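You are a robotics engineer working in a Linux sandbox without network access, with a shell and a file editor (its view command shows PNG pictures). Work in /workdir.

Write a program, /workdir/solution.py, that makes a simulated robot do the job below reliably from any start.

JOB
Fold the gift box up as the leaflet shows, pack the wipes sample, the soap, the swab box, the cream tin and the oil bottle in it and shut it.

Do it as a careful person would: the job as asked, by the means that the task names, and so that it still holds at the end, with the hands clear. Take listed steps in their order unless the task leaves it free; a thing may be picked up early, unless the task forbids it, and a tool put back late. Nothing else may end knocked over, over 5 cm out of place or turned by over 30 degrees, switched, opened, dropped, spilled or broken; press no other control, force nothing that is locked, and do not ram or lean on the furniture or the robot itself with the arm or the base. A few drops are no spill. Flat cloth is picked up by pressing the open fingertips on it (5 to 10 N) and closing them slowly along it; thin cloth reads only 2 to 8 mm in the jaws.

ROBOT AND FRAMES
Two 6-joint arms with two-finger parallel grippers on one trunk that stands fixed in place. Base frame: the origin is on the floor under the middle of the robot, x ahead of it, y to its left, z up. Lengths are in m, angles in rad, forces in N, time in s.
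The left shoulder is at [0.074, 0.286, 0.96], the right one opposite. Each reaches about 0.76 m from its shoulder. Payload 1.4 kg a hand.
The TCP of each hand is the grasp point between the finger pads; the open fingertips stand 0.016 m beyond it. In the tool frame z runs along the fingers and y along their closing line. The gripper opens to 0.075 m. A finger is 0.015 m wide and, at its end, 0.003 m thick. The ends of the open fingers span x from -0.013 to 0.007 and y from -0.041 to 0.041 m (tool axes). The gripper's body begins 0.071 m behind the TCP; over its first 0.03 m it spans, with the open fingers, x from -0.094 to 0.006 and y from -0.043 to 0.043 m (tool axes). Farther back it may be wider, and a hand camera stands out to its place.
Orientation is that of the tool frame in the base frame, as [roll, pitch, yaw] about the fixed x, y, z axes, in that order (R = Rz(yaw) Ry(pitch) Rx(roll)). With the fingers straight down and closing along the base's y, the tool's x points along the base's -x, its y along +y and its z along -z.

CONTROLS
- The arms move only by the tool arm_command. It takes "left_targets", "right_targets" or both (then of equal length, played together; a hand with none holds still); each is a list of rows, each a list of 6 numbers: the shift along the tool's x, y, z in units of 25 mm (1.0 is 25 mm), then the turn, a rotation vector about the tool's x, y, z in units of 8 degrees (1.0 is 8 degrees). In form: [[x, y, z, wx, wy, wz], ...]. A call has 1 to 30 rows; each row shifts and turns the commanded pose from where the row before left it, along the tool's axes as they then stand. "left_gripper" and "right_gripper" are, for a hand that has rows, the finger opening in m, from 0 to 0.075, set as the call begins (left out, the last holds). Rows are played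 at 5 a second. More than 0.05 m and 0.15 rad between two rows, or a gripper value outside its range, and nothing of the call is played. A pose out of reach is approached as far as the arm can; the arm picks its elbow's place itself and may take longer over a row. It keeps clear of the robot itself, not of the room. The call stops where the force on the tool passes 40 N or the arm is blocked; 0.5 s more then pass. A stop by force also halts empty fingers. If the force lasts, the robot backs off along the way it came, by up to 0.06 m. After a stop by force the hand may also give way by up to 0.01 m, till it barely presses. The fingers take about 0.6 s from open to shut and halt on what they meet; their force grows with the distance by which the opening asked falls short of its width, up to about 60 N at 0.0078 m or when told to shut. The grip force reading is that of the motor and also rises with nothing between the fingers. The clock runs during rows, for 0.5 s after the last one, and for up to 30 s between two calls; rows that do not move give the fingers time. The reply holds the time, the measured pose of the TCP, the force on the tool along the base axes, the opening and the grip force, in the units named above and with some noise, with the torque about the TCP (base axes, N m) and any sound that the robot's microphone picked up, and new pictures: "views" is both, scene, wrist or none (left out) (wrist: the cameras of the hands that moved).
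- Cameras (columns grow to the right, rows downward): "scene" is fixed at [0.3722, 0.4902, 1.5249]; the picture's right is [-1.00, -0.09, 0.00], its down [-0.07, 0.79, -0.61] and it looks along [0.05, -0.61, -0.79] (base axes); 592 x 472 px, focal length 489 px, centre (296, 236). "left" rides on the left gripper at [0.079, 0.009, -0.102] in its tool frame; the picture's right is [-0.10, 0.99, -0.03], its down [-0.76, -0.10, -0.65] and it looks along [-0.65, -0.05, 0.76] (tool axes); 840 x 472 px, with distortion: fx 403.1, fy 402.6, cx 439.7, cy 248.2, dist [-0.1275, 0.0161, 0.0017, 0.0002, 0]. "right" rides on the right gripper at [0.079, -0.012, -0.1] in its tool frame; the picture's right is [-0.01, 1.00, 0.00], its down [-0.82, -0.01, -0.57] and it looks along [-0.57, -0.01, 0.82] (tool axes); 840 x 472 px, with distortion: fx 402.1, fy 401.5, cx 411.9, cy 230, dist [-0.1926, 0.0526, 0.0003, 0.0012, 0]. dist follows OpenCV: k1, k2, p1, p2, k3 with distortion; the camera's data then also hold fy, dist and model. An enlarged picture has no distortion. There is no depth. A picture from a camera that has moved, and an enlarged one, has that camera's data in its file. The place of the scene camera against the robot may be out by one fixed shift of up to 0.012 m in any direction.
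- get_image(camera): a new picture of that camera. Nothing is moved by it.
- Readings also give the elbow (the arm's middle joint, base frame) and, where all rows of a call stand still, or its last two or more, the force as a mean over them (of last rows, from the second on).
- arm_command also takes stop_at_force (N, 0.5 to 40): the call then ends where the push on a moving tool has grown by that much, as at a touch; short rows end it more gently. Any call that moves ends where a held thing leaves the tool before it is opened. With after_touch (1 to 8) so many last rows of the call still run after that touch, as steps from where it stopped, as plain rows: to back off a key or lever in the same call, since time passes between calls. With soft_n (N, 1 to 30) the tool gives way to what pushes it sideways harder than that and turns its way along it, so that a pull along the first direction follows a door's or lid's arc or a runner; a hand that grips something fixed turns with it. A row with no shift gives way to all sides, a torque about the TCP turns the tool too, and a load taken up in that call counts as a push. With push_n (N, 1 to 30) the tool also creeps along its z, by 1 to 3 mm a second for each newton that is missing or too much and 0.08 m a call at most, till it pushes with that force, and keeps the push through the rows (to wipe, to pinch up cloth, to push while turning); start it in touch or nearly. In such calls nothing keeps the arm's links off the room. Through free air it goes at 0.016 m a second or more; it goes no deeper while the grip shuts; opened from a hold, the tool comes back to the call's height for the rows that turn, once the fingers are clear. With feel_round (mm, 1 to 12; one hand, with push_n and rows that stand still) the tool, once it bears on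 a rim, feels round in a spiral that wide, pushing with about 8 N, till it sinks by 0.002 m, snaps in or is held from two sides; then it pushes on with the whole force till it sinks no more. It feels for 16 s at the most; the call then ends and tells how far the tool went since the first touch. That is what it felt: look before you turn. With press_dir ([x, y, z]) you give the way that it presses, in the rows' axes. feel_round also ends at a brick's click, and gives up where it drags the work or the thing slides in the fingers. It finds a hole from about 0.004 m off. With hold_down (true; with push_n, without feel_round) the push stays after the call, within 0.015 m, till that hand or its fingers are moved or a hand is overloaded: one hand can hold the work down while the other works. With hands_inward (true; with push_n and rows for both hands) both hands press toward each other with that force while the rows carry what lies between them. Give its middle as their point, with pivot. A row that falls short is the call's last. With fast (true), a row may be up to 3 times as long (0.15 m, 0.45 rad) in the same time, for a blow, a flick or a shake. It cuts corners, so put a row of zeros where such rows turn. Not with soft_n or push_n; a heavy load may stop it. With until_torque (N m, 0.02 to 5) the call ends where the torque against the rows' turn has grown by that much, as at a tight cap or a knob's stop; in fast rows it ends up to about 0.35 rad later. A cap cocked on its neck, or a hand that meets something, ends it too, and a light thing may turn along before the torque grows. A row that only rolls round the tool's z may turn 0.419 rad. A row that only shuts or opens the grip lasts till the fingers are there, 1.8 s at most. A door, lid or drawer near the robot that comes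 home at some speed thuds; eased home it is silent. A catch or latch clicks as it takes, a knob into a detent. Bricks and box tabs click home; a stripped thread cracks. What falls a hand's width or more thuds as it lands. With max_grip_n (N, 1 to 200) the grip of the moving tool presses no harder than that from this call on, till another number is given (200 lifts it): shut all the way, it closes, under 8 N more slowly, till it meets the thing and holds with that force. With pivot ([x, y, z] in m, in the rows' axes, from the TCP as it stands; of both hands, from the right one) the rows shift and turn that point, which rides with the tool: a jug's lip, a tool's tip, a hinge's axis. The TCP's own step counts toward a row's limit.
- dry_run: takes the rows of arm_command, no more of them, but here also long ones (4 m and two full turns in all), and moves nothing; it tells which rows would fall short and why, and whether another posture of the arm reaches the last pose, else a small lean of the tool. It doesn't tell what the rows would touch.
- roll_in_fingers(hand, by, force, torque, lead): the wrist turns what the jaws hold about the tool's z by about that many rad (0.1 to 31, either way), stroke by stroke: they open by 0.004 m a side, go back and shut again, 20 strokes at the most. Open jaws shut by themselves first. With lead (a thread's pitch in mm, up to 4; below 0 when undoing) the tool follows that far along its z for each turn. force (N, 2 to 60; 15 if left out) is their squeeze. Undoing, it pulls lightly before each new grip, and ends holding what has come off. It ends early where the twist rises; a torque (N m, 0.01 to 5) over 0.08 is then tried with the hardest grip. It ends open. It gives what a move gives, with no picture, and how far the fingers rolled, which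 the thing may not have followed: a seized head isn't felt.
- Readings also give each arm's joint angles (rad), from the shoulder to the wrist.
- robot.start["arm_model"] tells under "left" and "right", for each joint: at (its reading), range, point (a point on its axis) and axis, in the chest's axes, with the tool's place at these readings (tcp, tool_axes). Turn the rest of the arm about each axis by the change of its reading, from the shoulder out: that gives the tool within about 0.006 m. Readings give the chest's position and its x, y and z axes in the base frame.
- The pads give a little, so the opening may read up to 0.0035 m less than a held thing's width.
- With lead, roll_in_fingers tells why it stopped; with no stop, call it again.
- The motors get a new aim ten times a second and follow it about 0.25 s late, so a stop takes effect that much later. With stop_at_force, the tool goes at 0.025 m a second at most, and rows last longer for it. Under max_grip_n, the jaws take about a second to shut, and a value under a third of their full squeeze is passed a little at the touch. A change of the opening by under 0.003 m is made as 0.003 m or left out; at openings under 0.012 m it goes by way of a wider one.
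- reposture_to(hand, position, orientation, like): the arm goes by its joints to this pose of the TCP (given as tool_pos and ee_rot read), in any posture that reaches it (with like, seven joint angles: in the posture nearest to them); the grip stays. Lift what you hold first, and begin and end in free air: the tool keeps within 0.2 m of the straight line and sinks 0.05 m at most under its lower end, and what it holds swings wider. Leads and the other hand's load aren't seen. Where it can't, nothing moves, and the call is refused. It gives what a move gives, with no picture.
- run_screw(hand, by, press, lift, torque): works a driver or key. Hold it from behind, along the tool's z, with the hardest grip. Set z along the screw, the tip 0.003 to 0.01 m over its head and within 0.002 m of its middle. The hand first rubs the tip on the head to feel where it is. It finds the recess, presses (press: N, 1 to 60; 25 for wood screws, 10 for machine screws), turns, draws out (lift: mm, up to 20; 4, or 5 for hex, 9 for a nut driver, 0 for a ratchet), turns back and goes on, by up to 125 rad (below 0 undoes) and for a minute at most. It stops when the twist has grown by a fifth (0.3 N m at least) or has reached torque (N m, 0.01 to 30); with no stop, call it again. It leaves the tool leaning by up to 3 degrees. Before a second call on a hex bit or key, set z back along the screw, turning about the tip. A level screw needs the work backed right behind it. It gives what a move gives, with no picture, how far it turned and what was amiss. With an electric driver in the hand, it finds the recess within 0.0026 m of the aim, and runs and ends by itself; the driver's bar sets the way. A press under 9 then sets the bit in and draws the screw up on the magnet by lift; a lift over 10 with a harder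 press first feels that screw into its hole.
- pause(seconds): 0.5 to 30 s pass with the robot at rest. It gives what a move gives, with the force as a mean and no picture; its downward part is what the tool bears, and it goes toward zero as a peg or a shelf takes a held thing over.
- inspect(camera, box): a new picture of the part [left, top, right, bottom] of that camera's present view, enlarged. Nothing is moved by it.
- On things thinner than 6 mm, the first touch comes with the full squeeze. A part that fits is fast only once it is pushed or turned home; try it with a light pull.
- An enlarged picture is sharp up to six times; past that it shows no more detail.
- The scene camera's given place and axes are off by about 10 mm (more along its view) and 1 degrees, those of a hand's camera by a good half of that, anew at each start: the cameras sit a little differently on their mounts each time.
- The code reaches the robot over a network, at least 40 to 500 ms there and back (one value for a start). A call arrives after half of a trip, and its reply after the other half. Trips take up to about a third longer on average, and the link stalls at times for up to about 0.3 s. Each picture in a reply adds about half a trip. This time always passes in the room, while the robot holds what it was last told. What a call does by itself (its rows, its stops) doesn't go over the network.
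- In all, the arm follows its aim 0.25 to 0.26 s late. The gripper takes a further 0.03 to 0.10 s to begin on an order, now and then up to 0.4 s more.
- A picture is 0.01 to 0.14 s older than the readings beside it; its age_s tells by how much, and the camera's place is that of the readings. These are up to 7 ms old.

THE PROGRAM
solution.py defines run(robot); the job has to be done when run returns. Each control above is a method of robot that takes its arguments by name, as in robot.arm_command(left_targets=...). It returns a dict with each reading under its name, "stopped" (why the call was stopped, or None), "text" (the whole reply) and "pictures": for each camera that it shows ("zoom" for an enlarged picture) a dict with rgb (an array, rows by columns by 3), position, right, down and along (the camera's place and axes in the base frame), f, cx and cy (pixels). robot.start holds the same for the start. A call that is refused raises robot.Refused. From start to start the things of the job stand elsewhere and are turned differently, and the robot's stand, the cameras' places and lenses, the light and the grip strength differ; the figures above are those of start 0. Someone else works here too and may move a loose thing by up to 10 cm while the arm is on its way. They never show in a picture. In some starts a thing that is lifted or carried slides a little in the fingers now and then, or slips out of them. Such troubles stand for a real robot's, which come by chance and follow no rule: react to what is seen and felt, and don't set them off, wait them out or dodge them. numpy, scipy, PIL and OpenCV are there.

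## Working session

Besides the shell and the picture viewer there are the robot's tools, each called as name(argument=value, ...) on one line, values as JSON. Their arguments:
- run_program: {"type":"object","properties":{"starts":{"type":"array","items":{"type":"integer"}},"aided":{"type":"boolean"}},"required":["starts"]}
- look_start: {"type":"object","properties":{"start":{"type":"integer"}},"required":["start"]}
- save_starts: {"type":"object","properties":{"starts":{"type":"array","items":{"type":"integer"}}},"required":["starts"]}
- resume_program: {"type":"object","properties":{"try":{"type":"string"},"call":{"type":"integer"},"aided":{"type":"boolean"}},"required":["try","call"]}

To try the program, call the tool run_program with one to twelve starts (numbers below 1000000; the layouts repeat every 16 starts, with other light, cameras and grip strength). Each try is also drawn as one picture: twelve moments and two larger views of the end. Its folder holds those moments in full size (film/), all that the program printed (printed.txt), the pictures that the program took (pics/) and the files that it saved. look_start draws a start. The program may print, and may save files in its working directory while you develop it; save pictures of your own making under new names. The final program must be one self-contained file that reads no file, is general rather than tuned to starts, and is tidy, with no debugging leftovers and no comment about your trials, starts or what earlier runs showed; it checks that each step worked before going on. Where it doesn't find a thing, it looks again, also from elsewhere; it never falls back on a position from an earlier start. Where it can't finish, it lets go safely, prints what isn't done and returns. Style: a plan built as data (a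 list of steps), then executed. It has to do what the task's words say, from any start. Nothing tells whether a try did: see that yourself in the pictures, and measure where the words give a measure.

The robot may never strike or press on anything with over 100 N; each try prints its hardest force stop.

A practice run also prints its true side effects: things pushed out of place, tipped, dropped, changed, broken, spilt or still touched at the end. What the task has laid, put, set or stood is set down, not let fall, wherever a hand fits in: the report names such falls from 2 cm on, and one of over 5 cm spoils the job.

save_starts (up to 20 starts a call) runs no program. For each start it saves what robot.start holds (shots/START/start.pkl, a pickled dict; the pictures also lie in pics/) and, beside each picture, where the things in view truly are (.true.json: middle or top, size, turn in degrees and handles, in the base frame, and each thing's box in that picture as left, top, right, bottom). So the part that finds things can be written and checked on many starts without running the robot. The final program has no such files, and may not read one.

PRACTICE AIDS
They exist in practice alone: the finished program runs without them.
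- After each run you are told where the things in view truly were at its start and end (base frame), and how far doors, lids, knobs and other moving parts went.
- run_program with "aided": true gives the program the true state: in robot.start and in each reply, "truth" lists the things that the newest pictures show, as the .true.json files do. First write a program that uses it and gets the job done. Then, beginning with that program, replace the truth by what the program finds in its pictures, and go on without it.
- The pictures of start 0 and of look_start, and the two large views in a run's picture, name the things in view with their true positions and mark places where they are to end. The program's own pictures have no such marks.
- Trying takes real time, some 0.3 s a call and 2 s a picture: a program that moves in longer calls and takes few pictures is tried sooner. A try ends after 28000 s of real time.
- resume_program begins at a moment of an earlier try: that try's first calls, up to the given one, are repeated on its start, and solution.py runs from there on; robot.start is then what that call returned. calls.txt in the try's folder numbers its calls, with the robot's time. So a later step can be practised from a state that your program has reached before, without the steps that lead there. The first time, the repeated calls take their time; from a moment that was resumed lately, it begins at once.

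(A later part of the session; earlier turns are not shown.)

```bash
cd /workdir && cat src/eg_gifts.py; cat dev/harness.py dev/full.py
```

```text
# ---------------------------------------------------------------- the gifts

@dataclass
class Gift:
    """`slot` is its x, y and yaw in the box, `brim` the height of its outline, `tint` its colour or None for white."""
    size: tuple
    brim: float
    slot: tuple
    tint: tuple
    hue_leeway: float
    outline: np.ndarray = None

    def __post_init__(self):
        if self.outline is None:
            self.outline = mirrored([(1, -1), (1, 1)]) * self.size[:2] / 2

    @property
    def points(self):
        return np.array([(x, y, z) for z in (0, self.size[2]) for x, y in self.outline])

    @property
    def round(self):
        return self.size[0] == self.size[1]

    @property
    def held(self):
        """The openings of a hand that holds it, also when it lay on its side."""
        return self.size[2] - 5, self.size[1] + 4

    def shift(self, start, end):
        """The change of x, y and yaw between two of its places, but for turns that make no difference."""
        x, y, yaw = np.subtract(end, start)
        return np.array([x, y, 0 if self.round else wrap(2 * yaw) / 2])

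    def gap(self, points):
        """How far these points, given in its own frame, are from it."""
        return norm(np.maximum(np.abs(points) - np.multiply(self.size, [.5, .5, 1]), 0))


GIFTS = {
    'wipes sample': Gift((72, 52, 22), 14, (-77, 3, 90), (-.05, .39), .1),
    'soap': Gift((60, 40, 20), 19, (-11, -23, 0), (.055, .38), .1),
    'swab box': Gift((70, 34, 18), 17, (-4, 30, 0), (-.2, -.15), .15),
    'cream tin': Gift((48, 48, 18), 18, (72, 27, 90), None, 0, rz(np.arange(0, 360, 20))[:, :2, 0] * 22),
    'oil bottle': Gift((76, 34, 18), 14, (66, -25, 0), (.28, .35), .15, mirrored([(17, -38), (17, 22), (8, 24), (8, 38)])[::-1, ::-1]),
}


def gift_votes(gift, seen, cell):
    """For the tints on a grid: up to 1 where they look like the gift, down to -1 where they do not."""
    tint, light = np.nan_to_num(seen[..., :2]), np.nan_to_num(seen[..., 2], nan=9)
    surroundings = cv2.morphologyEx(light, cv2.MORPH_OPEN, np.ones((int(30 / cell) * 2 + 1,) * 2))
    votes = white = np.clip(np.minimum((.11 - norm(tint)) / .04, (light - surroundings - .14) / .08), -1, 1)
    if gift.tint:
        along, across = np.moveaxis(tint @ rz(atan2(*gift.tint[::-1]))[:2, :2], -1, 0)
        votes = np.clip(np.minimum((along / norm(gift.tint) - .5) / .2, 1.1) - (across / gift.hue_leeway) ** 2, -1, 1)
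        votes = np.where(cv2.dilate(np.uint8(votes > .5), disc(16 / cell)), np.maximum(votes, white), votes)
    votes = cv2.morphologyEx(np.where(light < 9, votes, -1), cv2.MORPH_CLOSE, disc(5 / cell))
    return np.where(light < 9, votes, np.nan)


def spot_gift(gift, images, table, grid, yaws, hidden, taken):
    """The place on the grid where the (view, tints) best show the gift, and how well they do."""
    points, cell = np.dstack([grid, np.full(grid.shape[:2], table + 12)]), grid[1, 0, 0] - grid[0, 0, 0]
    votes, edges, weights = 0, 0, .03
    for view, image in images:
        foot, top = (from_above(view, image, table + z, grid) for z in (4, gift.brim))
        vote = np.min([gift_votes(gift, seen, cell) for seen in ([foot, top] if gift.tint else [top])], 0)
        shown = ~np.isnan(vote)
        shown[shown] = ~hidden(view, points[shown])
        distance = norm(points - view.pose[:3, 3])
        weight = shown * ((view.pose[2, 3] - table) / distance) ** 3 * np.minimum(view.focal[0] / distance, 1.5)
        votes, edges, weights = votes + np.nan_to_num(vote) * weight, edges + edges_of(top, .045) * weight, weights + weight
    free = ~taken[cells_of(grid)]
    return best_match(np.where(free, votes / weights, -1), free * edges / weights, grid, gift.outline, [0] if gift.round else yaws, 8)


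def grid_round(place, reach, cell):
    steps = np.arange(-reach, reach + 1, cell)
    return place[:2] + np.stack(np.meshgrid(steps, steps, indexing='ij'), -1)
import sys,pickle,glob,time,os
sys.path.insert(0,'/workdir/dev')
import sol
from sol import *
np.set_printoptions(precision=1,suppress=True,linewidth=170)
TRUE={n:'gift box '+{'flap':'lid flap','left wing':'left lid wing','right wing':'right lid wing'}.get(n,n) for n in FLAT}
SH={n:''.join(w[0] for w in n.split()) if ' ' in n else n for n in FLAT}
def P(*a):
    with open('out.txt','a') as f: print(*a,file=f)
def load(run):
    out=[]
    with open(glob.glob(f"/workdir/runs/{run if '_' in run else run+'*'}/log.pkl")[0],'rb') as f:
        while True:
            try: out.append(pickle.load(f))
            except EOFError: return out
def tr(d):
    s=' '.join(f"{SH[k]}={d[v]['now']:.0f}" for k,v in TRUE.items() if v in d and abs(d[v]['now'])>1.5); b=d.get('gift box')
    return (f"box {np.round(np.array(b['centre'])*1000).astype(int)} {b['yaw']:.0f} "+(f"tilt {b['tilt']} " if b['tilt'] else '') if b else '')+s
class Tap:
    def __init__(s,robot,n=0):
        s.r=robot; s.start=robot.start; s.Refused=robot.Refused; s.n=n; s.truth={}; s.note('start',{},robot.start)
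    def note(s,name,kw,r):
        if 'heard' in r: P('  heard',r['heard'])
        for t in r.get('truth') or []: s.truth[t['name']]=dict(t,_n=s.n)
        with open('log.pkl','ab') as f: pickle.dump(dict(n=s.n,name=name,kw=kw,r=dict(r,pictures={k:dict(p,rgb=cv2.imencode('.jpg',np.uint8(p['rgb']))[1]) for k,p in (r.get('pictures') or {}).items()})),f)
    def __getattr__(s,name):
        if name.startswith('__'): raise AttributeError(name)
        def f(**kw):
            r=getattr(s.r,name)(**kw); s.n+=1; s.note(name,kw,r); return r
        return f
def save(w,tag='',quiet=False):
    t=w.driver.robot; w.driver.robot=None; w.driver.reply=dict(w.driver.reply)
    pickle.dump((w.__dict__,t.truth),open(f'ck{t.n}.pkl','wb')); w.driver.robot=t
    if not quiet: P('ck',t.n,tag,'t',w.driver.reply['clock'])
def ck(run,n=None,cls=None):
    f=sorted(glob.glob(f"/workdir/runs/{run if '_' in run else run+'*'}/ck{n or '*'}.pkl"),key=os.path.getmtime)[0]
    w=object.__new__(cls or Worker); w.__dict__,w.truth0=pickle.load(open(f,'rb')); return w
def restore(robot,run,n,cls=None):
    w=ck(run,n,cls); w.driver.robot=Tap(robot,n); w.driver.robot.truth={**w.truth0,**({} if hasattr(type(robot),'mock') else w.driver.robot.truth)}; return w

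def true_place(T):
    b=T['gift box']; c=np.array(b['centre'])*1000; yaw=b['yaw']
    v=[]
    for k in ('front wall','back wall','left side','right side'):
        t=T.get(TRUE[k])
        if t and t.get('_n')==b.get('_n'):
            d=np.array(t['pivot'])*1000-c; h=PANELS[k].hinge; v.append((wrap(atan2(d[1],d[0])-atan2(h[1],h[0])-yaw),norm(np.array(h))**2))
    if v: yaw+=np.clip(sum(a*b for a,b in v)/(sum(b for a,b in v)+80**2),-.5,.5)
    return at(c[0],c[1],0)@rz(yaw)

def _get(v): return dict(v.__dict__,rgb=cv2.imencode('.png',v.rgb,[cv2.IMWRITE_PNG_COMPRESSION,1])[1])
def _set(v,d): v.__dict__.update(d); v.other_arm=np.r_[[v.other_arm[2]]*6,v.other_arm] if d.get('other_arm') is not None and len(v.other_arm)==19 else d.get('other_arm'); v.rgb=v.rgb if v.rgb.ndim==3 else cv2.imdecode(v.rgb,1)
View.__getstate__,View.__setstate__=_get,_set
def short(A,B={}): return ' '.join(f'{SH[k]}={v:.0f}' for k,v in A.items() if abs(v-B.get(k,0))>2.5)
def I(v): return str(np.round(v).astype(int).tolist()).replace(' ','')
class Dev(Planner):
    """aided: the box comes from the truth. lines: S step, T trouble, rest indented"""
    aided=True; shots=(); i=0
    def true_state(s):
        T=s.driver.robot.truth
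        if not hasattr(s,'fix'): s.fix=at(*s.place[:2])@rz(s.place[2])@inv(true_place(T))
        return place_of(s.fix@true_place(T)),{k:T[v]['now'] if v in T else 0 for k,v in TRUE.items()}
    def zoom(s,pts=None):
        v=s.scene0; u=v.project(carry(s.box,box_points(s.angles) if pts is None else pts)); lo,hi=u.min(0)-14,u.max(0)+14
        with suppress(s.driver.robot.Refused): s.driver.robot.inspect(camera='scene',box=[int(max(0,lo[0])),int(max(0,lo[1])),int(min(v.rgb.shape[1],hi[0])),int(min(v.rgb.shape[0],hi[1]))])
    def survey(s):
        s.scene0=View(s.driver.robot.start['pictures']['scene']); super().survey()
        P('S survey',I(s.place),round(s.table,1),len(s.sightings),len(s.gifts))
        if s.driver.robot.truth: s.true_state()
        save(s); s.views=s.sightings=[]
    def track(s,views):
        T=s.driver.robot.truth; rec=dict(n=s.driver.robot.n,views=views,table=s.table,place=s.place,angles=dict(s.angles),expected=dict(s.expected),gifts=dict(s.gifts))
        out=A,ag,sure=super().track(views); rec['found']=s.place,A; e=''
        if T:
            p,B=rec['true']=s.true_state(); rec['stale']=[n for n in FLAT if T.get(TRUE[n],{}).get('_n',-1)<rec['n']-2]; rec['tilt']=T['gift box']['tilt']
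            e=f"err {I(wrap(s.place-p))} {short({k:A[k]-B[k] for k in A if abs(A[k]-B[k])>4})}"
        P('  look',rec['n'],len(views),f'{ag:.2f}','' if sure else 'UNSURE',e)
        with open('looks.pkl','ab') as f: pickle.dump(rec,f)
        return out
    def confirm_box(s,hand):
        p=s.place; super().confirm_box(hand); P('  hover',np.round(s.place-p,1))
    def confirm(s,name,hand):
        try: super().confirm(name,hand)
        finally:
            t=s.driver.robot.truth.get(name)
            if t: P('  gift',name,I(s.gifts.get(name,[0])),'true',I(place_of(s.fix@at(*np.array(t['centre'][:2])*1000)@rz(t['yaw']))),t['tilt'],t['foot_top_z'])
    def say(s,hand,tag='',key=None):
        d=s.driver; r=d.reply; H=inv(s.box)@s.arms[hand].true_pose(d.read(hand)); F=-s.box[:3,:3].T@r.get(hand+'_mean force',r[hand+'_ft_force'])
        e=f"d{I(H[:3,3]-key.pose[:3,3])} {norm(to_vector(inv(H)@key.pose)[3:]):.0f}deg"; T=d.robot.truth; ch=[]
        if T:
            now={k:T[v]['now'] for k,v in TRUE.items() if v in T}; last=getattr(s,'_last',{}); b=T['gift box']; now['box']=(*np.round(np.array(b['centre'])*1000).astype(int).tolist(),int(b['yaw']),b['tilt'])
            ch=[k for k in now if k not in last or np.abs(np.subtract(now[k],last[k])).max()>1.1]; s._last={**last,**{k:now[k] for k in ch}}
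        P(' ',d.robot.n,tag,hand[0],e,'F'+I(F),f"o{d.opening(hand):.1f} g{r[hand+'_grip_force']:.0f}",*[f"{SH[k]}={now[k]:.0f}" if k!='box' else I(now[k]) for k in ch if last])
    def do(s,m,frame):
        s.i+=1
        if m.unless and m.unless(s): return
        try: super().do(m,frame)
        finally:
            for p in (m,m.together):
                if p and not m.arrive: s.say(p.hand,s.i,p.keys[-1].placed(inv(s.box)@frame))
        if s.i in s.shots: s.zoom()
    def make_way(s,moves,frame):
        s.i=-1; k=moves[1 if len(moves)>1 and moves[1].hand==moves[0].hand else 0].keys[-1]
        P('  way',moves[0].hand,I(k.pose[:3,3]),'z',I(k.pose[:3,2]*10),'y',I(k.pose[:3,1]*10),'q',I(s.arms[moves[0].hand].joints(frame@k.pose))); super().make_way(moves,frame)
    def slide_for(s,*a):
        t=time.time(); m,way=super().slide_for(*a); P('M slide',m[0].hand,I(s.place),'->',I(place_of(way[-1])),f'{time.time()-t:.0f}s'); return m,way
    def put_aside(s,name,k,**kw):
        a=s.gifts[name]; super().put_aside(name,k,**kw); P('M aside',name,I(a),I(s.gifts[name]))
    def attempt(s,step):
        A=dict(s.angles); n=s.driver.robot.n; super().attempt(step); save(s,quiet=True)
        P(f"S {n}-{s.driver.robot.n} {SH.get(step.part,step.part)} {step.what.split()[0]} {I(s.place)} {short(s.angles,A)}{'' if step.done(s) else ' FAILED'}")
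def _print(*a):
    if a[0].startswith('  '): P('T',*a)
sol.print=_print
def resume(robot,run,n,cls=Dev):
    w=restore(robot,run,n,cls); w._last={}; w.missed={}; w.views=w.sightings=[]; return w
def plan_of(w):
    if not hasattr(w,'sides'): w.sides=order_of_sides(w)
    return make_plan(*w.sides)
def go(w,first=0,last=None):
    t=time.time(); plan=plan_of(w)[first:last]
    try: execute(w,plan)
    except Lost as e: P('T lost',e)
    w.park(); P('S end',[p.part for p in plan[:1]],'clock',w.driver.reply['clock'],'real',round(time.time()-t),'cpu',round(time.process_time()),'MB',__import__('resource').getrusage(0).ru_maxrss//1000)
SP=(0,180)
def resume_any(robot,cks):
    """cks: {run: n}; picks the one whose box is where robot.start shows it"""
    r=robot.start; T={t['name']:t for t in r['truth']}
    def off(run):
        U=ck(run,cks[run],Dev).truth0
        return norm(np.subtract(U['gift box']['centre'],T['gift box']['centre']))
    run=min(cks,key=off); w=resume(robot,run,cks[run]); w.cramped=False; w.__dict__.setdefault('trims',{h:np.zeros(3) for h in HANDS}); return w
import sys; sys.path.insert(0,'/workdir/dev')
from harness import *
def run(robot):
    w=Dev(Tap(robot)); w.persist(w.survey); go(w)
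```

```bash
cd /workdir && cat src/f_ops.py
```

```text
# ---------------------------------------------------------------- knacks
# A knack is a list of moves in the box's frame. `spin` (0 or 180) tells which way round the hand is.

@dataclass
class Key:
    """A pose of the hand and the load that it exerts; the force acts at `point`, else between the fingertips."""
    pose: np.ndarray
    force: tuple = (0, 0, 0)
    moment: tuple = (0, 0, 0)
    point: tuple = None

    def placed(self, frame):
        lever = np.zeros(3) if self.point is None else self.point - self.pose[:3, 3]
        return Key(frame @ self.pose, frame[:3, :3] @ self.force, frame[:3, :3] @ (self.moment + np.cross(lever, self.force)))


@dataclass
class Move:
    """Keys for one call, left out where `unless` says so. Afterward the opening lies within `holds` and `check` is met.

    The move may `arrive` from afar, end `exactly` in free air, hold `loosely`, end early where the card `snaps` over,
    or end in a grip that `locates` the box.
    """
    hand: str
    frame: np.ndarray
    keys: list
    opening: float = None
    squeeze: float = 200
    stride: float = 20
    swing: float = 5.7
    wait: float = 0
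    holds: tuple = None
    loosely: bool = False
    exactly: bool = False
    snaps: bool = False
    locates: bool = False
    arrive: bool = False
    unless: callable = None
    check: callable = None
    together: 'Move' = None

    def __post_init__(self):
        self.keys, self.frame = [key.placed(self.frame) for key in self.keys], at()


def down(force):
    return 0, 0, -force


def inward(moment):
    """The moment that folds a panel, in the frame of its crease."""
    return 0, -moment, 0


def ramp(value, full):
    return float(np.clip(value / full, 0, 1))


def arrive(hand, frame, pose, opening):
    return Move(hand, frame, [Key(pose)], opening, arrive=True)


def reach_in(hand, pose, opening, start=52, exactly=False):
    """Moves that bring the hand to a pose along its fingers, slowly at the end."""
    keys = [Key(at(z=z)) for z in (38, 28, 20, 13, 7, 3, 0) + (0, 0, 0) * exactly]
    return [arrive(hand, pose, at(z=start), opening), Move(hand, pose, keys, exactly=exactly)]


def along_crease(name, x, y):
    """Where along a panel's crease this point of the flat blank lies."""
    return carry(FROM_CREASE[name], [[x, y, 0]])[0, 1]


def breadth(name, angles=FLAT):
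    """How far a panel reaches from its crease, with all that is in line with it."""
    names = [name]
    for other in FLAT:
        if PANELS[other].parent in names and angles[other] < 25:
            names.append(other)
    return max(carry(FROM_CREASE[name], PANEL_POINTS[other])[:, 0].max() for other in names)


def resistance(bend):
    """The share of its greatest moment with which a crease resists."""
    return np.interp(bend, [0, 15, 45, 90], [0, 1, .85, .6])


def nip_ear(angles, ear, hand, spin):
    """Bends a flat ear up: one fingertip stands behind its crease, the other finger rolls its edge up."""
    behind, press, top = 11, 21, 34
    span = behind + breadth(ear)
    frame = crease(ear, angles) @ at(y=along_crease(ear, np.sign(PANELS[ear].hinge[0]) * (148 if 'back' in ear else 142), 0))
    stand = (-behind, 0, HALF_BOARD)

    def key(lean, opening, rise=0, force=0, moment=0):
        pose = at(z=rise) @ at(*stand) @ ry(lean) @ at(opening / 2 + 1) @ rz(spin)
        return Key(pose, (-.27 * force, 0, -force), inward(moment), stand)

    landing = ((13, 0), (6, 0), (2.5, 0), (0, 2), (0, 6), (0, 11), (0, 16), (0, press))
    return [
        arrive(hand, frame, key(3, span + 5, 35).pose, span + 5),
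        Move(hand, frame, [key(3.6, span + 5, *step) for step in landing]),
        Move(hand, frame, [key(3.6, span - 2, 0, press)] * 6, opening=0, squeeze=16),
        Move(hand, frame, [key(-lean, span - 2, 0, press, 120 * ramp(lean, 15)) for lean in (8, 16, 24, top)], swing=1.2, holds=(45, 72)),
        Move(hand, frame, [key(-top, span - 2, *step) for step in (*landing[::-1], (45, 0))], opening=75)]


def lever_side(angles, ear, hand, spin, tilt, top=64):
    """Starts a side wall's fold, holding its raised ear by the edges."""
    side = PANELS[ear].parent
    frame = crease(side) @ at(y=along_crease(side, 0, np.sign(PANELS[ear].hinge[1]) * (35 + breadth(ear))))

    def key(angle, load=0, out=0):
        pose = at(z=5 * ramp(angle, 16)) @ ry(-angle) @ at(23.3, 0, 2.8 + abs(tilt) / 20 + out) @ rz(spin) @ rx(-tilt)
        return Key(pose, down(.5 * load), inward(220 * load))

    rest = .4 * top
    return [
        *reach_in(hand, frame @ key(0, 0, -2.5).pose, 56),
        Move(hand, frame, [key(0)] * 5, opening=0, squeeze=22, holds=(33, 44)),
        Move(hand, frame, [key(angle, ramp(angle + 4, 20)) for angle in np.linspace(0, top, 13)], swing=3, wait=4),
        Move(hand, frame, [key(top + (rest - top) * ease, 1 - ease) for ease in np.linspace(.2, 1, 5)]),
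        Move(hand, frame, [key(rest)] * 3 + [key(rest, 0, 22), key(0, 0, 22), key(0, 0, 55)], opening=54)]


def clamp_over(angles, name, hand, spin, lean, tilt, goal, moment, press, wait, depth=8, squeeze=55, exactly=False):
    """Straddles a half-raised panel, shuts the fingers on its faces and leans it inward."""
    frame = crease(name, angles)
    raised = atan2(frame[2, 0], frame[2, 2])
    frame, start = frame @ ry(raised), angles[name] + raised
    lean = min(lean, 90 - start)
    outer = breadth(name) * cos(lean + start) + 9
    depth = max(depth, ((outer + 3) * sin(lean) + 1.5 - frame[2, 3]) / cos(lean)) + abs(tilt) / 9
    grip = breadth(name) * (1 - sin(lean + start)) + depth
    inner = depth * cos(lean + start) / sin(lean + start) - 11
    astride = ry(lean) @ at((outer + inner) / 2, 0, depth) @ rz(spin) @ rx(-tilt)

    def key(angle, share=1, out=0):
        load = share * resistance(angle - start)
        return Key(ry(-angle) @ at(grip + out) @ ry(90) @ rz(spin) @ rx(-tilt), down(press * load), inward(moment * load), (0, 0, 0))

    return [
        *reach_in(hand, frame @ astride, outer - inner, breadth(name) + 15, exactly),
        Move(hand, frame, [key(90 - lean, 0)] * (9 if exactly else 4) + [key(90 - lean)], opening=0, squeeze=squeeze, stride=4, holds=(.8, 9)),
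        Move(hand, frame, [key(angle) for angle in np.linspace(90 - lean, goal, 12)], wait=wait, loosely=True),
        Move(hand, frame, [key(goal - 30 * ease, 1 - ease) for ease in (.25, .5, .75, 1)], loosely=True),
        Move(hand, frame, [key(goal - 30, 0)] * 2 + [key(goal - 30, 0, 60)], opening=25)]


def sweep_over(angles, name, hand, spin, tilt, goal, wait):
    """Creases a half-raised panel of the lid: one fingertip stands on the lid, the other lays the panel over."""
    frame, stand = crease(name), np.array([-50, 0, HALF_BOARD])

    def step(angle, loads, wait=0, lead=0):
        x, _, z = carry(ry(-angle), [[27, 0, -HALF_BOARD]])[0] - stand
        opening = np.hypot(x, z) - 1
        pose = at(*stand) @ ry(-atan2(z, x)) @ at(opening / 2 + 1, 0, abs(tilt) / 9) @ rz(spin) @ rx(-tilt)
        return Move(hand, frame, [Key(at(z=rise) @ pose, (-lead, 0, -force)) for rise, force in loads], opening, stride=10, wait=wait)

    above = step(30, [(crease(name, angles)[2, 3] + 55, 0)])
    return [
        arrive(hand, at(), above.keys[0].pose, above.opening),
        step(30, [(7, 0), (2, 0), (0, 3), (0, 18)]),
        *(step(angle, [(0, 18)], lead=4) for angle in (55, 70, 84, 97, 110, 123, 138)),
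        step(goal, [(0, 18)] * 2, wait, 2),
        step(125, [(0, 8)] * 2),
        step(80, [(0, 3), (0, 0), (above.keys[0].pose[2, 3], 0)])]


def leaning(heading, lean, spin):
    """The hand's turn when it leans toward this heading."""
    return rz(heading) @ ry(lean) @ rz(spin)


def hold_down(hand, spot, stance, press=16):
    """Presses on a spot of the box with shut fingers; the last move ends this."""
    frame = at(*spot)
    keys = [Key(at(z=rise) @ stance, down(force)) for rise, force in
            ((17, 0), (7, 0), (2, 0), (0, .2 * press), (0, .55 * press), (0, .8 * press), (0, press))]
    above = stance @ at(z=75)
    return [arrive(hand, frame, above, 0), Move(hand, frame, keys), Move(hand, frame, [keys[4], keys[2], Key(above)])]


def ear_grip(angles, ear, spin, angle, spare):
    """The pose, in the frame of its crease, of a hand that holds an ear from above, `spare` farther out than need be."""
    upright = rx(-90 * np.sign(crease(ear, angles)[2, 1])) @ rz(90 + spin)
    reach, depth = (24, 7) if upright[0, 1] < 0 else (35, 4)
    return ry(-angle) @ at(reach + spare) @ upright @ at(z=spare / 2 - depth)


def twist_ear(angles, ear, hand, spin, goal=158, wait=16, press=3):
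    """Takes the ear of a standing side by its faces, from above, and turns it inward."""
    frame, start = crease(ear, angles), angles[ear]

    def key(angle, load=0, rise=0):
        pose = ear_grip(angles, ear, spin, angle, 10) @ at(z=rise)
        return Key(pose, -frame[2, :3] * press * load, inward(130 * load), (0, 0, 0))

    back = max(start, .62 * goal) if goal > start else goal + 15
    return [
        *reach_in(hand, frame @ key(start).pose, 26),
        Move(hand, frame, [key(start)] * 3, opening=0, squeeze=40, holds=(.8, 6)),
        Move(hand, frame, [key(angle, ramp(angle - start, 20)) for angle in np.linspace(start, goal, 20)], swing=8.3, wait=wait, loosely=True),
        Move(hand, frame, [key(goal + (back - goal) * ease, 1 - ease) for ease in np.linspace(.125, 1, 8)], swing=8.3, loosely=True),
        Move(hand, frame, [key(back)] * 2 + [key(back, 0, 55)], opening=22)]


def tip_box(angles, ear, hand, spin, top, wait=4):
    """Starts the fold of the front or back wall: holding an ear, it tips the box over that wall's crease."""
    hinge = crease('front wall' if 'front' in ear else 'back wall')
    grip = inv(hinge) @ crease(ear, angles) @ ear_grip(angles, ear, spin, angles[ear], 0)
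    square = {**angles, PANELS[ear].parent: 85}
    held = inv(hinge) @ crease(ear, square) @ ear_grip(square, ear, spin, 85, 0)

    def key(angle, load):
        return Key(ry(angle) @ blend(grip, held, ramp(angle, 30)), down(9 * load), inward(-330 * load), (0, held[1, 3], 0))

    return [
        *reach_in(hand, hinge @ grip, 26),
        Move(hand, hinge, [Key(grip)] * 3, opening=0, holds=(.8, 6)),
        Move(hand, hinge, [key(angle, ramp(angle + 4, 20)) for angle in np.linspace(0, top, 13)], swing=4, wait=wait),
        Move(hand, hinge, [key(top * (1 - ease), max(0, 1 - 2 * ease)) for ease in np.linspace(.1, 1, 10)], swing=4),
        Move(hand, hinge, [Key(grip)] * 2 + [Key(grip @ at(z=55))], opening=22)]


SHUT_FINGERS = np.array([(side * np.interp(z, FINGER_HEIGHTS, FINGER_THICKNESS), 6 - share * finger_width(z), z)
                         for z in range(0, 70, 2) for side in (-1, 1) for share in np.linspace(0, 1, 7)])


def push_on(angles, name, reach, stance, moment):
    """The key at which the shut fingers fold a panel by its outer face, their tips that far from its crease."""
    face = crease(name, angles) @ ry(-angles[name])
    cloud = SHUT_FINGERS @ (face[:3, :3].T @ stance[:3, :3]).T + [reach, 0, 0]
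    cloud = cloud[(cloud[:, 0] > 0) & (cloud[:, 0] < breadth(name, angles))]
    touch = cloud[cloud[:, 2].argmax()]
    tip, point = carry(face, [[reach, 0, -HALF_BOARD - touch[2]], [*touch[:2], -HALF_BOARD]])
    pose = at(*tip) @ stance @ at(z=max(0, 9 - tip[2]) / stance[2, 2])
    return Key(pose, face[:3, 2] * moment / max(touch[0], .8 * reach), point=point)


def push_up(angles, name, hand, spin, veer, goal, reach, moment, wait):
    """Gets shut fingers under a wall and pushes it up, while the floor is held down."""
    heading = PANELS[name].heading + veer

    def key(angle, share):
        return push_on({**angles, name: angle}, name, reach, leaning(heading, 45, spin), moment * share * resistance(angle - angles[name]))

    keys = [key(angle, 1) for angle in np.linspace(np.clip(angles[name] - 8, 8, 60), goal, 20)]
    entry = at(*rz(heading)[:3, 0] * 55) @ keys[0].pose
    back = [key(goal * (1 - .6 * ease), max(0, 1 - 1.3 * ease)) for ease in (.2, .4, .6, .8, 1)]
    return [
        arrive(hand, at(), at(z=60) @ entry, 0),
        Move(hand, at(), [Key(at(z=6) @ entry), *keys], wait=wait),
        Move(hand, at(), back + [Key(at(*crease(name)[:2, 0] * out, rise) @ back[-1].pose) for out, rise in ((15, 0), (50, 40))])]


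def shut_lid(angles, hand, spin, tilt):
    """One finger pushes the lid over; the other gets behind the back wall and backs the box while the flap is tucked."""
    def key(wall, lid, moment=0, lean=45, backing=0, rise=0):
        face = crease('lid', {**FLAT, 'back wall': wall}) @ ry(-lid)
        tip = carry(face, [[66, 0, -HALF_BOARD - rise]])[0]
        return Key(at(*tip) @ leaning(90, lean, 0) @ at(38.5) @ rz(spin) @ rx(-tilt), face[:3, 2] * moment / 66 - [0, backing, 0], point=tip)

    start, backing = angles['back wall'], flap_moment(angles, FLAP_TUCKED) / 27
    entry = key(start - 14, angles['lid'])
    move = partial(Move, hand, at(), stride=8)
    return [
        arrive(hand, at(), at(0, 70, 50) @ entry.pose, 75),
        move([entry] + [key(start + (90 - start) * share, angles['lid'] + 6 * share, 110 * share) for share in (0, .33, .67, 1)]
             + [key(90, lid, moment, backing=.7) for lid, moment in ((20, 300), (35, 270), (50, 240)) if lid > angles['lid'] + 10]
             + [key(90, 61, 200, 38)], wait=3),
        move([key(90, 61, 180, 38, backing)]),
        move([key(90, 71, 250, 33, backing), key(90, 81, 400, 27, backing)], stride=5, wait=.6),
        move([key(90, 83, 400, 26)]),
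        move([key(90, 90, 450, 18), key(90, 90, 900, 15)], wait=20),
        move([key(90, 90, 200, 15), key(90, 90, 0, 12, rise=10), key(90, 90, 0, 12, rise=80)], stride=20)]


FLAP_TUCKED = 114


def flap_moment(angles, angle):
    return float(np.clip(4 * (angle - angles['flap']), 0, 165))


def tuck_flap(angles, hand, veer):
    """Steadies the front wall while the lid comes over, then bends the flap and leads it down inside that wall."""
    def key(lid, flap):
        return push_on({**FLAT, 'back wall': 90, 'lid': lid, 'flap': flap}, 'flap', 25, leaning(veer - 90, 25, 90), flap_moment(angles, flap))

    keys = [key(61, flap) for flap in np.linspace(min(angles['flap'], 90) - 20, FLAP_TUCKED, 6)]
    inside = key(80, FLAP_TUCKED)
    return [
        *hold_down(hand, (0, -49, 52), leaning(veer - 90, 50, 90), 13),
        Move(hand, at(), [Key(keys[0].pose @ at(z=30)), keys[0]]),
        Move(hand, at(), keys[1:], stride=8),
        Move(hand, at(), keys[-1:], exactly=True),
        Move(hand, at(), [key(71, FLAP_TUCKED), inside], stride=5),
        Move(hand, at(), [Key(at(0, -14, 2) @ inside.pose), Key(at(0, -60, 70) @ inside.pose)])]


def latched(job):
    return job.driver.clicks > 1


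def seat_tabs(hand, spin, tilt):
    """Presses on the inner edge of the front wall's top, and again beside that if the tabs have not clicked home."""
    def key(rise, force=0, along=0):
        return Key(at(-6.5, along, 48 + rise) @ rx(-tilt) @ rz(spin), (-.12 * force, 0, -force))

    move = partial(Move, hand, crease('front wall'), stride=10)
    return [
        arrive(hand, crease('front wall'), key(25).pose, 0),
        move([key(10)] * 3, exactly=True),
        move([key(4), key(0), key(0, 3), key(0, 22)], wait=5),
        *(move([key(0, 3, last), key(12, 0, last), key(12, 0, along), key(4, 0, along), key(0, 3, along), key(0, 24, along)],
               wait=4, unless=latched) for last, along in ((0, 20), (20, -20))),
        move([key(0, 3), key(20), key(50)], stride=16)]


def tuck_front(angles, hand, spin, last_spin, tilt):
    """Rolls the front wall up and over the ears, pinches the inner wall to it and strokes the tabs into their slots.

    The wall must not be pushed past upright: it would turn the ears in, and they would prop the inner wall.
    The press on the inner wall is eased as soon as it yields, or the finger would strike the floor.
    """
    def key(inside, height, opening=10, lean=0, push=0, press=0):
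        tip = (-inside, 0, height)
        return Key(at(*tip) @ ry(lean) @ at(opening / 2) @ rz(spin) @ rx(-tilt), (-push, 0, -press), point=tip)

    def below(height):
        return lambda job: job.tips(hand)[2] < job.table + height

    def presses(fastest):
        return [move([key(36, 30, 40, 13, -2, press)], stride=3 if i else 20, wait=1.5 if i else 4, snaps=True,
                     unless=lambda job, i=i: below(19)(job) or i and job.sunk > fastest) for i, press in enumerate(np.arange(11, 22, 1.2))]

    move = partial(Move, hand, crease('front wall'), stride=8, loosely=True)
    wide = 45 if angles['wall top'] + angles['inner wall'] < 85 else 60
    raising = [key(26 - out, 71 - out / 5, wide, 46, 3 * ramp(45 - out, 40)) for out in (65, 55, 45, 35, 25, 15, 7, 0)]
    low, high = key(8, 4), key(8, 24)
    stroke = [move([key(8, 12)] * 2 + [key(8, 24, press=-4)] * 2 + [high], 13, unless=latched),
              move([high] * 4, 0, unless=latched),
              move([high] * 2, 6.5, unless=latched),
              move([key(8, 24, press=12)] + [key(8, 14, press=25)] * 8 + [key(8, 14)], unless=latched)]
    return [
        arrive(hand, crease('front wall'), key(-70, 90, wide, 46).pose, wide),
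        move([key(-55, 58, wide, 46)] * 3, stride=20, exactly=True),
        move(raising),
        move([key(31, 64, 45, 37, 1.5, 1.5), key(36, 55, 45, 27, .5, 4)], 45, swing=4),
        move([key(38, 45, 45, 20, -1, 7), key(38, 37, 45, 16, -1, 11)], stride=4, wait=1, check=below(42)),
        move([key(36, 30, 40, 13, -2, 10)], 40, stride=3, snaps=True),
        *presses(1.6), *presses(2.5), *presses(99),
        move([key(28, 15, 35, 10, 0, 6)] * 3, 34, 50, check=below(19)),
        move([key(25, 13, 28, 8, 0, 5)] * 3, 27, 50),
        move([key(19, 11, 21, 5, 0, 4)] * 3, 18, 50, holds=(7, 29)),
        move([key(26, 11, 28, 4, 0, 4)] * 2 + [key(26, 4, 28, 2, 0, 5)] * 3, 28),
        move([key(16, 4, 18, 1, 0, 2)] * 2 + [low] * 4, 0, wait=1.5, holds=(6, 12), locates=True),
        *stroke * 3,
        move([key(8, 14)] * 2 + [key(8, 62)], 18, stride=20),
        *seat_tabs(hand, last_spin, tilt * cos(spin))]


def slide_box(angles, wall, hand, spin, tilt, way):
    """Takes a standing side from above and slides the box through the poses of the way."""
    grip = crease(wall) @ at(z=26) @ rz(spin) @ rx(-tilt)
    astride = at(*crease(wall)[:2, 0] * 38 * cos(angles[wall])) @ grip
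    return [
        *reach_in(hand, astride, 30),
        Move(hand, grip, [Key(at())] * 3, opening=0, squeeze=25, stride=5, holds=(.8, 14)),
        Move(hand, at(), [Key(pose @ grip) for pose in [*way, way[-1]]], stride=16, swing=4),
        Move(hand, way[-1] @ astride, [Key(at())] * 2 + [Key(at(z=55))], opening=30)]


def drag_blank(hand, y, spin, way):
    """Presses the open fingertips on the flat blank and drags it through the poses of the way."""
    stand = at(0, y, 2 * HALF_BOARD) @ rz(spin)
    pull = 3 * way[-1][:3, 3] / max(norm(way[-1][:3, 3]), 1) + down(6)
    return [
        *reach_in(hand, stand, 75),
        Move(hand, at(), [Key(stand, down(3)), Key(stand, down(6))] + [Key(pose @ stand, pull) for pose in [*way, way[-1]]], stride=12),
        Move(hand, way[-1] @ stand, [Key(at(), down(3)), Key(at()), Key(at(z=55))])]


def grasp_of(gift, spin, tilt, step):
    """The hand's pose at a gift; one open fingertip stands `step` higher than the other."""
    lean = np.degrees(np.arcsin(step / (gift.size[1] + 22)))
    return at(z=5 + abs(tilt) / 9 + abs(step) / 4) @ rz(90 + spin) @ ry(lean) @ rx(-tilt)


def drag_gift(gift, shift, hand, stance):
    """Presses the shut fingers on a gift and drags it by this shift; the frame has the table's axes."""
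    top = np.array([*shift / norm(shift) * -3, gift.size[2] + 2])
    start, end = (hold_down(hand, top + [*shift * share, 0], stance, 5) for share in (0, 1))
    return [*start[:2], Move(hand, at(*shift), [Key(at(*top) @ stance, (*shift / norm(shift) * 2, -5))], stride=10), end[2]]


def take(gift, hand, spin, tilt, step):
    grasp, width = grasp_of(gift, spin, tilt, step), gift.size[1]
    return [
        *reach_in(hand, grasp, width + 22, exactly=True),
        Move(hand, at(), [Key(grasp)] * 5, opening=0, squeeze=8, holds=gift.held),
        Move(hand, at(), [Key(at(z=65) @ grasp)], holds=gift.held)]


def put(gift, hand, spin, tilt, step=0, frame=at()):
    grasp, width = grasp_of(gift, spin, tilt, step), gift.size[1]
    return [
        Move(hand, frame, [Key(at(z=65) @ grasp)], holds=gift.held, arrive=True),
        Move(hand, frame, [Key(at(z=z) @ grasp) for z in (30, 18, 9, 4, 1)] + [Key(grasp, down(1.5))], holds=gift.held),
        Move(hand, frame, [Key(grasp)] * 3 + [Key(at(z=70) @ grasp)], opening=width + 6)]
```

```bash
cd /workdir && cat dev/calls.py; python dev/calls.py 087_start65 284 298; sed -n 284,298p runs/087_start65/calls.txt | cut -c1-200
```

```text
import sys; sys.path.insert(0,'/workdir/dev')
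from harness import *
run,a,b=sys.argv[1],int(sys.argv[2]),int(sys.argv[3]); w=ck(run,None,Dev); T=dict(w.truth0); names=sys.argv[4].split(',')
for e in load(run):
    for t in e['r'].get('truth') or []: T[t['name']]=dict(t,_n=e['n'])
    if a<=e['n']<=b and e['name']=='arm_command':
        h='left' if 'left_targets' in e['kw'] else 'right'; r=e['r']; B=at(z=w.table)@w.fix@true_place(T); H=inv(B)@w.arms[h].true_pose(read_pose(r,h)); o=r[h+'_opening']*500
        print(e['n'],h[0],*map(I,carry(H,[[-o,0,0],[o,0,0]])),'F'+I(-B[:3,:3].T@r[h+'_ft_force']),f"g{r[h+'_grip_force']:.0f}",*[f"{SH[k]}={T[v]['now']}"+'?'*(T[v]['_n']<e['n']) for k,v in TRUE.items() if SH[k] in names],I(place_of(B)),T['gift box']['tilt'])
284 570.7 s reposture_to
285 570.7 s get_image
286 572.7 s arm_command
287 574.3 s arm_command
288 580.9 s arm_command
289 584.4 s arm_command
290 587.0 s arm_command
291 590.1 s arm_command
292 595.0 s arm_command
293 595.8 s reposture_to
294 599.3 s arm_command
295 600.0 s reposture_to
296 600.1 s get_image
297 600.2 s get_image
298 607.1 s arm_commandTraceback (most recent call last):
  File "/workdir/dev/calls.py", line 3, in <module>
    run,a,b=sys.argv[1],int(sys.argv[2]),int(sys.argv[3]); w=ck(run,None,Dev); T=dict(w.truth0); names=sys.argv[4].split(',')
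                                                                                                       ~~~~~~~~^^^
IndexError: list index out of range
```

```bash
cd /workdir && cat dev/step; for r in 082 083 084 086 087; do dev/step "$r*" 's lever' 12 40 '^  [0-9]+ [45] [lr] '; done 2>&1 | grep -v "^S\|^==" | grep " 5 " | cut -c1-120
```

```text
#!/usr/bin/env python
"""step RUNGLOB REGEX [nlines] [max per run] [line regex]: the log before each matching S line"""
import sys,glob,re
n=int(sys.argv[3]) if len(sys.argv)>3 else 99; mx=int(sys.argv[4]) if len(sys.argv)>4 else 99
for f in sorted(glob.glob(f'/workdir/runs/{sys.argv[1]}/out.txt')):
    buf=[]; k=0
    for l in open(f):
        buf.append(re.sub(' +',' ',l.rstrip()))
        if l[0]=='S':
            if re.search(sys.argv[2],l) and k<mx: print(f.split('/')[3],*[b for b in buf[-n:] if len(sys.argv)<6 or re.search(sys.argv[5],b)],sep='\n'); k+=1
            buf=[]
```

```bash
cd /workdir && python dev/calls.py 087_start65 284 298 ls,lbe,bw,lw,lid; grep -h -A8 "^  way [a-z]* \[-\?14[45],-\?[0-9]*,[0-9]\]" runs/08[2-7]_*/out.txt | grep "way .*\[-\?14[45],\| 5 [lr] .*o5[345]" | cut -c1-110 | paste - - | sed 's/  */ /g' | sed 's/q \[[^]]*\]//' | awk '{print}' | head -90
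```

```text
286 r [-120,88,6] [-176,88,6] F[0,2,0] g0 bw=-0.1 lid=0.0 ls=0.1 lbe=13.7 lw=0.2 [391,45,-34] 0
287 r [-128,88,6] [-166,88,6] F[1,-3,-1] g21 bw=-0.0 lid=0.0 ls=0.0 lbe=13.2 lw=0.2 [390,46,-34] 0
288 r [-122,88,12] [-139,88,46] F[0,1,-1] g21 bw=-0.0 lid=0.0 ls=62.4 lbe=13.0 lw=0.2 [391,45,-34] 1
289 r [-122,88,12] [-139,88,46] F[0,1,-1] g21 bw=-0.0 lid=0.0 ls=62.3 lbe=13.0 lw=0.2 [391,45,-34] 1
290 r [-126,89,7] [-161,89,24] F[0,-2,0] g21 bw=-0.0 lid=0.2 ls=26.0 lbe=12.3 lw=0.2 [391,41,-35] 0
291 r [-124,89,48] [-179,92,48] F[0,0,2] g0 bw=-5.4 lid=0.0 ls=16.4 lbe=5.0 lw=0.2 [399,38,-32] 8
292 r [1,33,217] [27,103,207] F[0,-1,0] g0 bw=-0.0 lid=0.3 ls=26.3 lbe=11.8 lw=0.2? [363,-49,-52] 0
294 l [-290,183,190] [-316,254,189] F[0,-1,0] g0 bw=-0.0 lid=0.3 ls=26.3? lbe=11.8 lw=0.1 [363,-49,-52] 0
298 r [105,-170,57] [50,-127,57] F[0,-1,-1] g0 bw=-0.0 lid=0.3? ls=26.3 lbe=11.8? lw=0.1 [363,-49,-52] 0
 way left [145,87,3] z [0,0,10] y [0,-10,0] 	 154 5 l d[-2,-2,-6] 1deg F[0,0,0] o53.8 g0 rs=26 [349,176,750,-15,0]
 way left [-145,87,6] z [0,-4,9] y [0,-9,-4] 	 267 5 l d[-1,-2,-3] 1deg F[0,0,1] o54.4 g0
 way left [145,87,3] z [0,0,10] y [0,-10,0] 	 135 5 l d[-1,-2,-7] 1deg F[0,0,0] o53.6 g0 rs=26 [290,141,748,-74,0]
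 way left [-145,87,5] z [0,-2,10] y [0,-10,-2] 	 197 5 l d[1,-1,-3] 0deg F[0,1,1] o54.6 g0
 way left [145,87,5] z [0,-2,10] y [0,10,2] 	 149 5 l d[-1,1,-3] 0deg F[0,-1,1] o53.4 g0 [349,250,748,76,0]
 way left [-145,-93,3] z [0,0,10] y [0,10,0] 	 216 5 l d[0,1,-5] 1deg F[0,-1,1] o53.7 g0
 way left [-145,87,3] z [0,0,10] y [0,-10,0] 	 120 5 l d[1,-2,-6] 1deg F[0,-2,0] o53.7 g0 ls=26 [371,276,751,-117,0]
 way left [145,87,3] z [0,0,10] y [0,-10,0] 	 182 5 l d[-1,-2,-5] 1deg F[-1,0,1] o53.6 g0
 way left [145,-93,3] z [0,0,10] y [0,10,0] 	 121 5 l d[0,2,-2] 1deg F[0,0,1] o53.8 g0 rs=27
 way left [-145,-93,3] z [0,0,10] y [0,10,0] 	 189 5 l d[1,2,-5] 1deg F[0,1,0] o53.8 g0 lfe=12
 way left [145,-93,3] z [0,0,10] y [0,10,0] 	 149 5 l d[-2,1,-6] 1deg F[0,-1,0] o53.8 g0 rs=26 [311,156,750,22,0]
 way left [-145,-93,3] z [0,0,10] y [0,10,0] 	 243 5 l d[0,2,-5] 1deg F[0,-1,0] o53.6 g0
 way right [145,87,5] z [0,-2,10] y [0,-10,-2] 	 229 5 r d[-2,-4,-7] 1deg F[-1,-1,-1] o54.5 g0 rs=26
 way right [-145,87,6] z [0,-4,9] y [0,-9,-4] 	 297 5 r d[-1,-2,-7] 1deg F[0,0,0] o54.5 g0
 way left [145,-93,5] z [0,-2,10] y [0,10,2] 	 191 5 l d[-3,-1,-7] 1deg F[1,1,1] o53.8 g0 rs=26 [368,254,748,-23,0]
 way left [-145,87,3] z [0,0,10] y [0,-10,0] 	 268 5 l d[1,-1,-3] 0deg F[0,-1,0] o53.8 g0
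 way left [145,87,3] z [0,0,10] y [0,-10,0] 	 142 5 l d[-2,-1,-5] 1deg F[0,0,0] o53.8 g0 rs=26 [356,270,746,-7,0]
 way left [-145,-93,6] z [0,4,9] y [0,9,-4] 	 216 5 l d[-1,1,-4] 0deg F[0,-1,0] o53.4 g0 [425,255,746,44,0]
 way left [-145,87,5] z [0,-2,10] y [0,-10,-2] 	 116 5 l d[1,-1,-7] 1deg F[0,0,0] o53.6 g0 ls=26
 way left [145,87,5] z [0,-2,10] y [0,-10,-2] 	 165 5 l d[-1,-3,-8] 1deg F[1,-1,1] o53.6 g0 rs=26 [442,214,734,-95,0]
 way left [145,-93,6] z [0,4,9] y [0,9,-4] 	 129 5 l d[1,1,-4] 1deg F[0,0,1] o53.5 g0
 way left [-145,-93,5] z [0,2,10] y [0,10,-2] 	 189 5 l d[2,2,-8] 1deg F[0,1,1] o53.7 g0 ls=26 [426,239,746,88,0]
 way left [-145,87,5] z [0,-2,10] y [0,-10,-2] 	 116 5 l d[2,-2,-4] 1deg F[-1,1,0] o54.5 g0
 way left [145,87,5] z [0,-2,10] y [0,-10,-2] 	 163 5 l d[-2,-2,-6] 1deg F[2,2,0] o53.5 g0 rs=26 [407,292,751,-72,0]
 way left [145,87,6] z [0,-4,9] y [0,-9,-4] 	 131 5 l d[-3,-2,-7] 1deg F[0,-1,1] o53.6 g0 rs=26 [382,85,743,-87,0]
 way left [-145,87,6] z [0,-4,9] y [0,-9,-4] 	 178 5 l d[-1,-1,-4] 0deg F[0,0,2] o54.6 g0
 way left [145,87,5] z [0,-2,10] y [0,10,2] 	 way left [145,87,5] z [0,-2,10] y [0,10,2] q [10,38,24,40,6,24]
 272 5 l d[-1,1,-1] 1deg F[-1,1,0] o53.8 g0 rs=26 [355,217,738,77,0]	 way left [-145,-93,5] z [0,2,10] y [0,10,-2] 
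 325 5 l d[0,4,-4] 1deg F[1,0,0] o53.6 g0	 way left [-145,-93,3] z [0,0,10] y [0,10,0] 
 220 5 l d[1,3,-3] 1deg F[-1,-1,0] o53.6 g0	 way left [145,87,6] z [0,-4,9] y [0,9,4] 
 way left [-145,87,5] z [0,-2,10] y [0,10,2] 	 146 5 l d[3,1,-6] 1deg F[0,1,0] o53.6 g0 ls=26 [342,167,742,117,0]
 way left [145,-93,6] z [0,4,9] y [0,9,-4] 	 196 5 l d[2,2,-4] 1deg F[-1,-1,1] o53.6 g0 [341,169,742,117,0]
 way left [145,87,3] z [0,0,10] y [0,-10,0] 	 150 5 l d[-3,0,-6] 1deg F[2,0,0] o53.6 g0 rs=26
 way left [-145,87,6] z [0,-4,9] y [0,-9,-4] 	 212 5 l d[0,-2,-4] 0deg F[0,2,1] o54.5 g0
 way left [145,-93,3] z [0,0,10] y [0,10,0] 	 172 5 l d[-1,3,-5] 1deg F[-2,1,-1] o53.6 g0 rs=26 [306,147,749,17,0]
 way left [-145,-93,3] z [0,0,10] y [0,10,0] 	 240 5 l d[0,4,-7] 1deg F[0,0,0] o53.6 g0
 way left [145,87,3] z [0,0,10] y [0,-10,0] 	 157 5 l d[-2,0,-6] 1deg F[-2,0,1] o53.6 g0 rs=26 [342,180,743,-14,0]
 way left [-145,87,6] z [0,-4,9] y [0,-9,-4] 	 262 5 l d[-1,-2,-2] 0deg F[0,1,1] o54.5 g0 [390,177,743,-61,0]
 way left [145,87,3] z [0,0,10] y [0,-10,0] 	 133 5 l d[-2,-2,-7] 1deg F[0,1,1] o53.8 g0 rs=26 [289,145,751,-74,0]
 way left [-145,87,5] z [0,-2,10] y [0,-10,-2] 	 201 5 l d[0,0,-2] 0deg F[0,1,0] o54.4 g0 [323,154,751,-83,0]
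 way left [145,-93,3] z [0,0,10] y [0,10,0] 	 120 5 l d[-2,2,-4] 1deg F[-1,1,1] o53.6 g0
 way left [-145,-93,3] z [0,0,10] y [0,10,0] 	 188 5 l d[1,2,-5] 1deg F[0,-1,1] o53.8 g0 lfe=12
 way left [-145,87,6] z [0,-4,9] y [0,-9,-4] 	 116 5 l d[0,-2,-4] 0deg F[1,-1,1] o53.4 g0
 way left [145,87,6] z [0,-4,9] y [0,-9,-4] 	 180 5 l d[-2,-1,-6] 1deg F[1,-1,0] o53.4 g0 rs=26 [377,80,749,-86,0]
 way left [145,-93,5] z [0,2,10] y [0,10,-2] 	 154 5 l d[0,1,-4] 1deg F[-1,1,1] o53.6 g0
 way left [-145,-93,3] z [0,0,10] y [0,10,0] 	 209 5 l d[0,3,-4] 1deg F[0,0,0] o53.6 g0
 way left [145,-93,5] z [0,-2,10] y [0,10,2] 	 152 5 l d[-2,0,-5] 1deg F[1,0,1] o53.6 g0 [367,255,748,-23,0]
 way left [-145,87,5] z [0,2,10] y [0,10,-2] 	 253 5 l d[-1,3,-3] 0deg F[1,0,2] o54.6 g0 ls=26
 way left [145,-93,3] z [0,0,10] y [0,10,0] 	 154 5 l d[-3,1,-5] 1deg F[2,1,1] o53.6 g0 rs=26 [378,263,741,-10,0]
 way left [-145,87,3] z [0,0,10] y [0,10,0] 	 230 5 l d[0,1,-1] 0deg F[0,1,1] o53.6 g0 ls=26
 way left [-145,87,3] z [0,0,10] y [0,-10,0] 	 115 5 l d[3,-1,-8] 1deg F[0,0,1] o53.7 g0 ls=26 [373,273,742,-117,0]
 way left [145,87,3] z [0,0,10] y [0,-10,0] 	 179 5 l d[-1,-2,-4] 1deg F[0,1,1] o53.6 g0
 way left [-145,87,5] z [0,-2,10] y [0,-10,-2] 	 way left [-145,87,5] z [0,-2,10] y [0,-10,-2] q [6,56,-17,36,-1,16]
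 way left [-145,87,5] z [0,-2,10] y [0,-10,-2] 	 way left [-145,87,5] z [0,-2,10] y [0,-10,-2] q [7,56,-16,35,-1,16]
 way left [-145,87,5] z [0,-2,10] y [0,-10,-2] 	 way left [-145,87,5] z [0,-2,10] y [0,-10,-2] q [10,56,-17,36,-1,17]
 way left [-145,87,5] z [0,-2,10] y [0,-10,-2] 	 way left [-145,87,5] z [0,-2,10] y [0,-10,-2] q [10,56,-17,36,-1,17]
 way left [-145,87,5] z [0,-2,10] y [0,-10,-2] 	 245 5 l d[1,-2,-6] 1deg F[0,-3,1] o54.5 g0
 way left [145,87,5] z [0,-2,10] y [0,-10,-2] 	 292 5 l d[-3,-2,-6] 1deg F[0,0,1] o54.5 g0
 way left [145,-93,6] z [0,4,9] y [0,9,-4] 	 128 5 l d[1,2,-4] 1deg F[0,-2,1] o53.4 g0
 way left [-145,-93,5] z [0,2,10] y [0,10,-2] 	 188 5 l d[1,2,-6] 1deg F[1,2,0] o53.8 g0 lfe=14
 way left [145,-93,6] z [0,4,9] y [0,-9,4] 	 way left [-145,87,6] z [0,-4,9] y [0,-9,-4] q [-9,28,37,1,8,-21]
 224 5 l d[-1,-3,-3] 0deg F[-1,-1,1] o54.6 g0	 way left [145,-93,3] z [0,0,10] y [0,10,0] 
 166 5 l d[-2,1,-5] 1deg F[-1,0,0] o53.7 g0 rs=26 [302,155,752,25,0]	 way left [-145,-93,3] z [0,0,10] y [0,10,0] 
 272 5 l d[1,2,-4] 1deg F[-1,-2,0] o53.7 g0	 way left [145,87,3] z [0,0,10] y [0,-10,0] 
 132 5 l d[-1,-2,-6] 1deg F[-1,0,1] o53.5 g0 [290,143,746,-73,0]	 way left [-145,87,5] z [0,-2,10] y [0,-10,-2] 
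 196 5 l d[0,-2,-3] 0deg F[0,-1,1] o54.5 g0	 way left [145,-93,2] z [0,2,10] y [0,10,-2] 
 159 5 l d[-3,1,-6] 1deg F[0,1,0] o53.8 g0 rs=26 [321,143,747,16,0]	 way left [-145,-93,2] z [0,2,10] y [0,10,-2] 
 221 5 l d[0,3,-5] 1deg F[-1,0,2] o53.8 g0	 way left [-145,87,2] z [0,-2,10] y [0,-10,-2] 
 115 5 l d[0,-2,-5] 1deg F[0,0,0] o54.6 g0	 way left [145,87,2] z [0,-2,10] y [0,-10,-2] 
 162 5 l d[-2,-3,-7] 1deg F[0,0,0] o54.6 g0 rs=26 [409,296,751,-72,0]	 way right [145,87,2] z [0,-2,10] y [0,-10,-2] 
 195 5 r d[0,-1,-4] 1deg F[0,2,0] o53.6 g0	 way right [-145,87,3] z [0,-4,9] y [0,-9,-4] 
 265 5 r d[1,-2,-6] 1deg F[0,-3,1] o54.5 g0 lbe=17	 way left [145,87,2] z [0,2,10] y [0,-10,2] 
 157 5 l d[-3,1,-6] 1deg F[1,0,0] o53.6 g0 rs=26 [346,177,732,-15,0]	 way right [-145,87,3] z [0,-4,9] y [0,-9,-4] 
 291 5 r d[0,-5,-12] 2deg F[0,0,2] o54.5 g0 bw=-5 ls=16 lbe=5 [403,41,757,-31,8]	 way left [145,-93,2] z [0,-2,10] y [0,10,2] 
 136 5 l d[-2,0,-5] 1deg F[-2,2,1] o53.7 g0 [369,255,733,-23,0]	 way left [-145,87,2] z [0,0,10] y [0,-10,0] 
 216 5 l d[1,-1,-3] 0deg F[1,-2,0] o53.6 g0 ls=26 [318,225,733,-88,0]	 way left [145,-93,2] z [0,0,10] y [0,10,0] 
 140 5 l d[-3,0,-6] 1deg F[0,0,1] o53.6 g0 rs=26 [382,281,742,-10,0]	 way left [-145,87,2] z [0,-2,10] y [0,10,2] 
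 232 5 l d[0,2,-1] 1deg F[0,-1,0] o54.0 g0 [418,280,742,56,0]	 way left [-145,87,2] z [0,-2,10] y [0,-10,-2] 
 116 5 l d[-1,-2,-4] 1deg F[0,3,0] o53.7 g0	 way left [145,87,2] z [0,-2,10] y [0,-10,-2] 
 165 5 l d[-2,-3,-6] 1deg F[0,0,1] o53.6 g0	 way left [145,-93,3] z [0,4,9] y [0,9,-4] 
 128 5 l d[1,0,-5] 1deg F[0,0,0] o53.5 g0	 way left [-145,-93,2] z [0,2,10] y [0,10,-2] 
 191 5 l d[2,4,-8] 1deg F[-1,-2,0] o53.8 g0 [430,200,748,78,0]	
```

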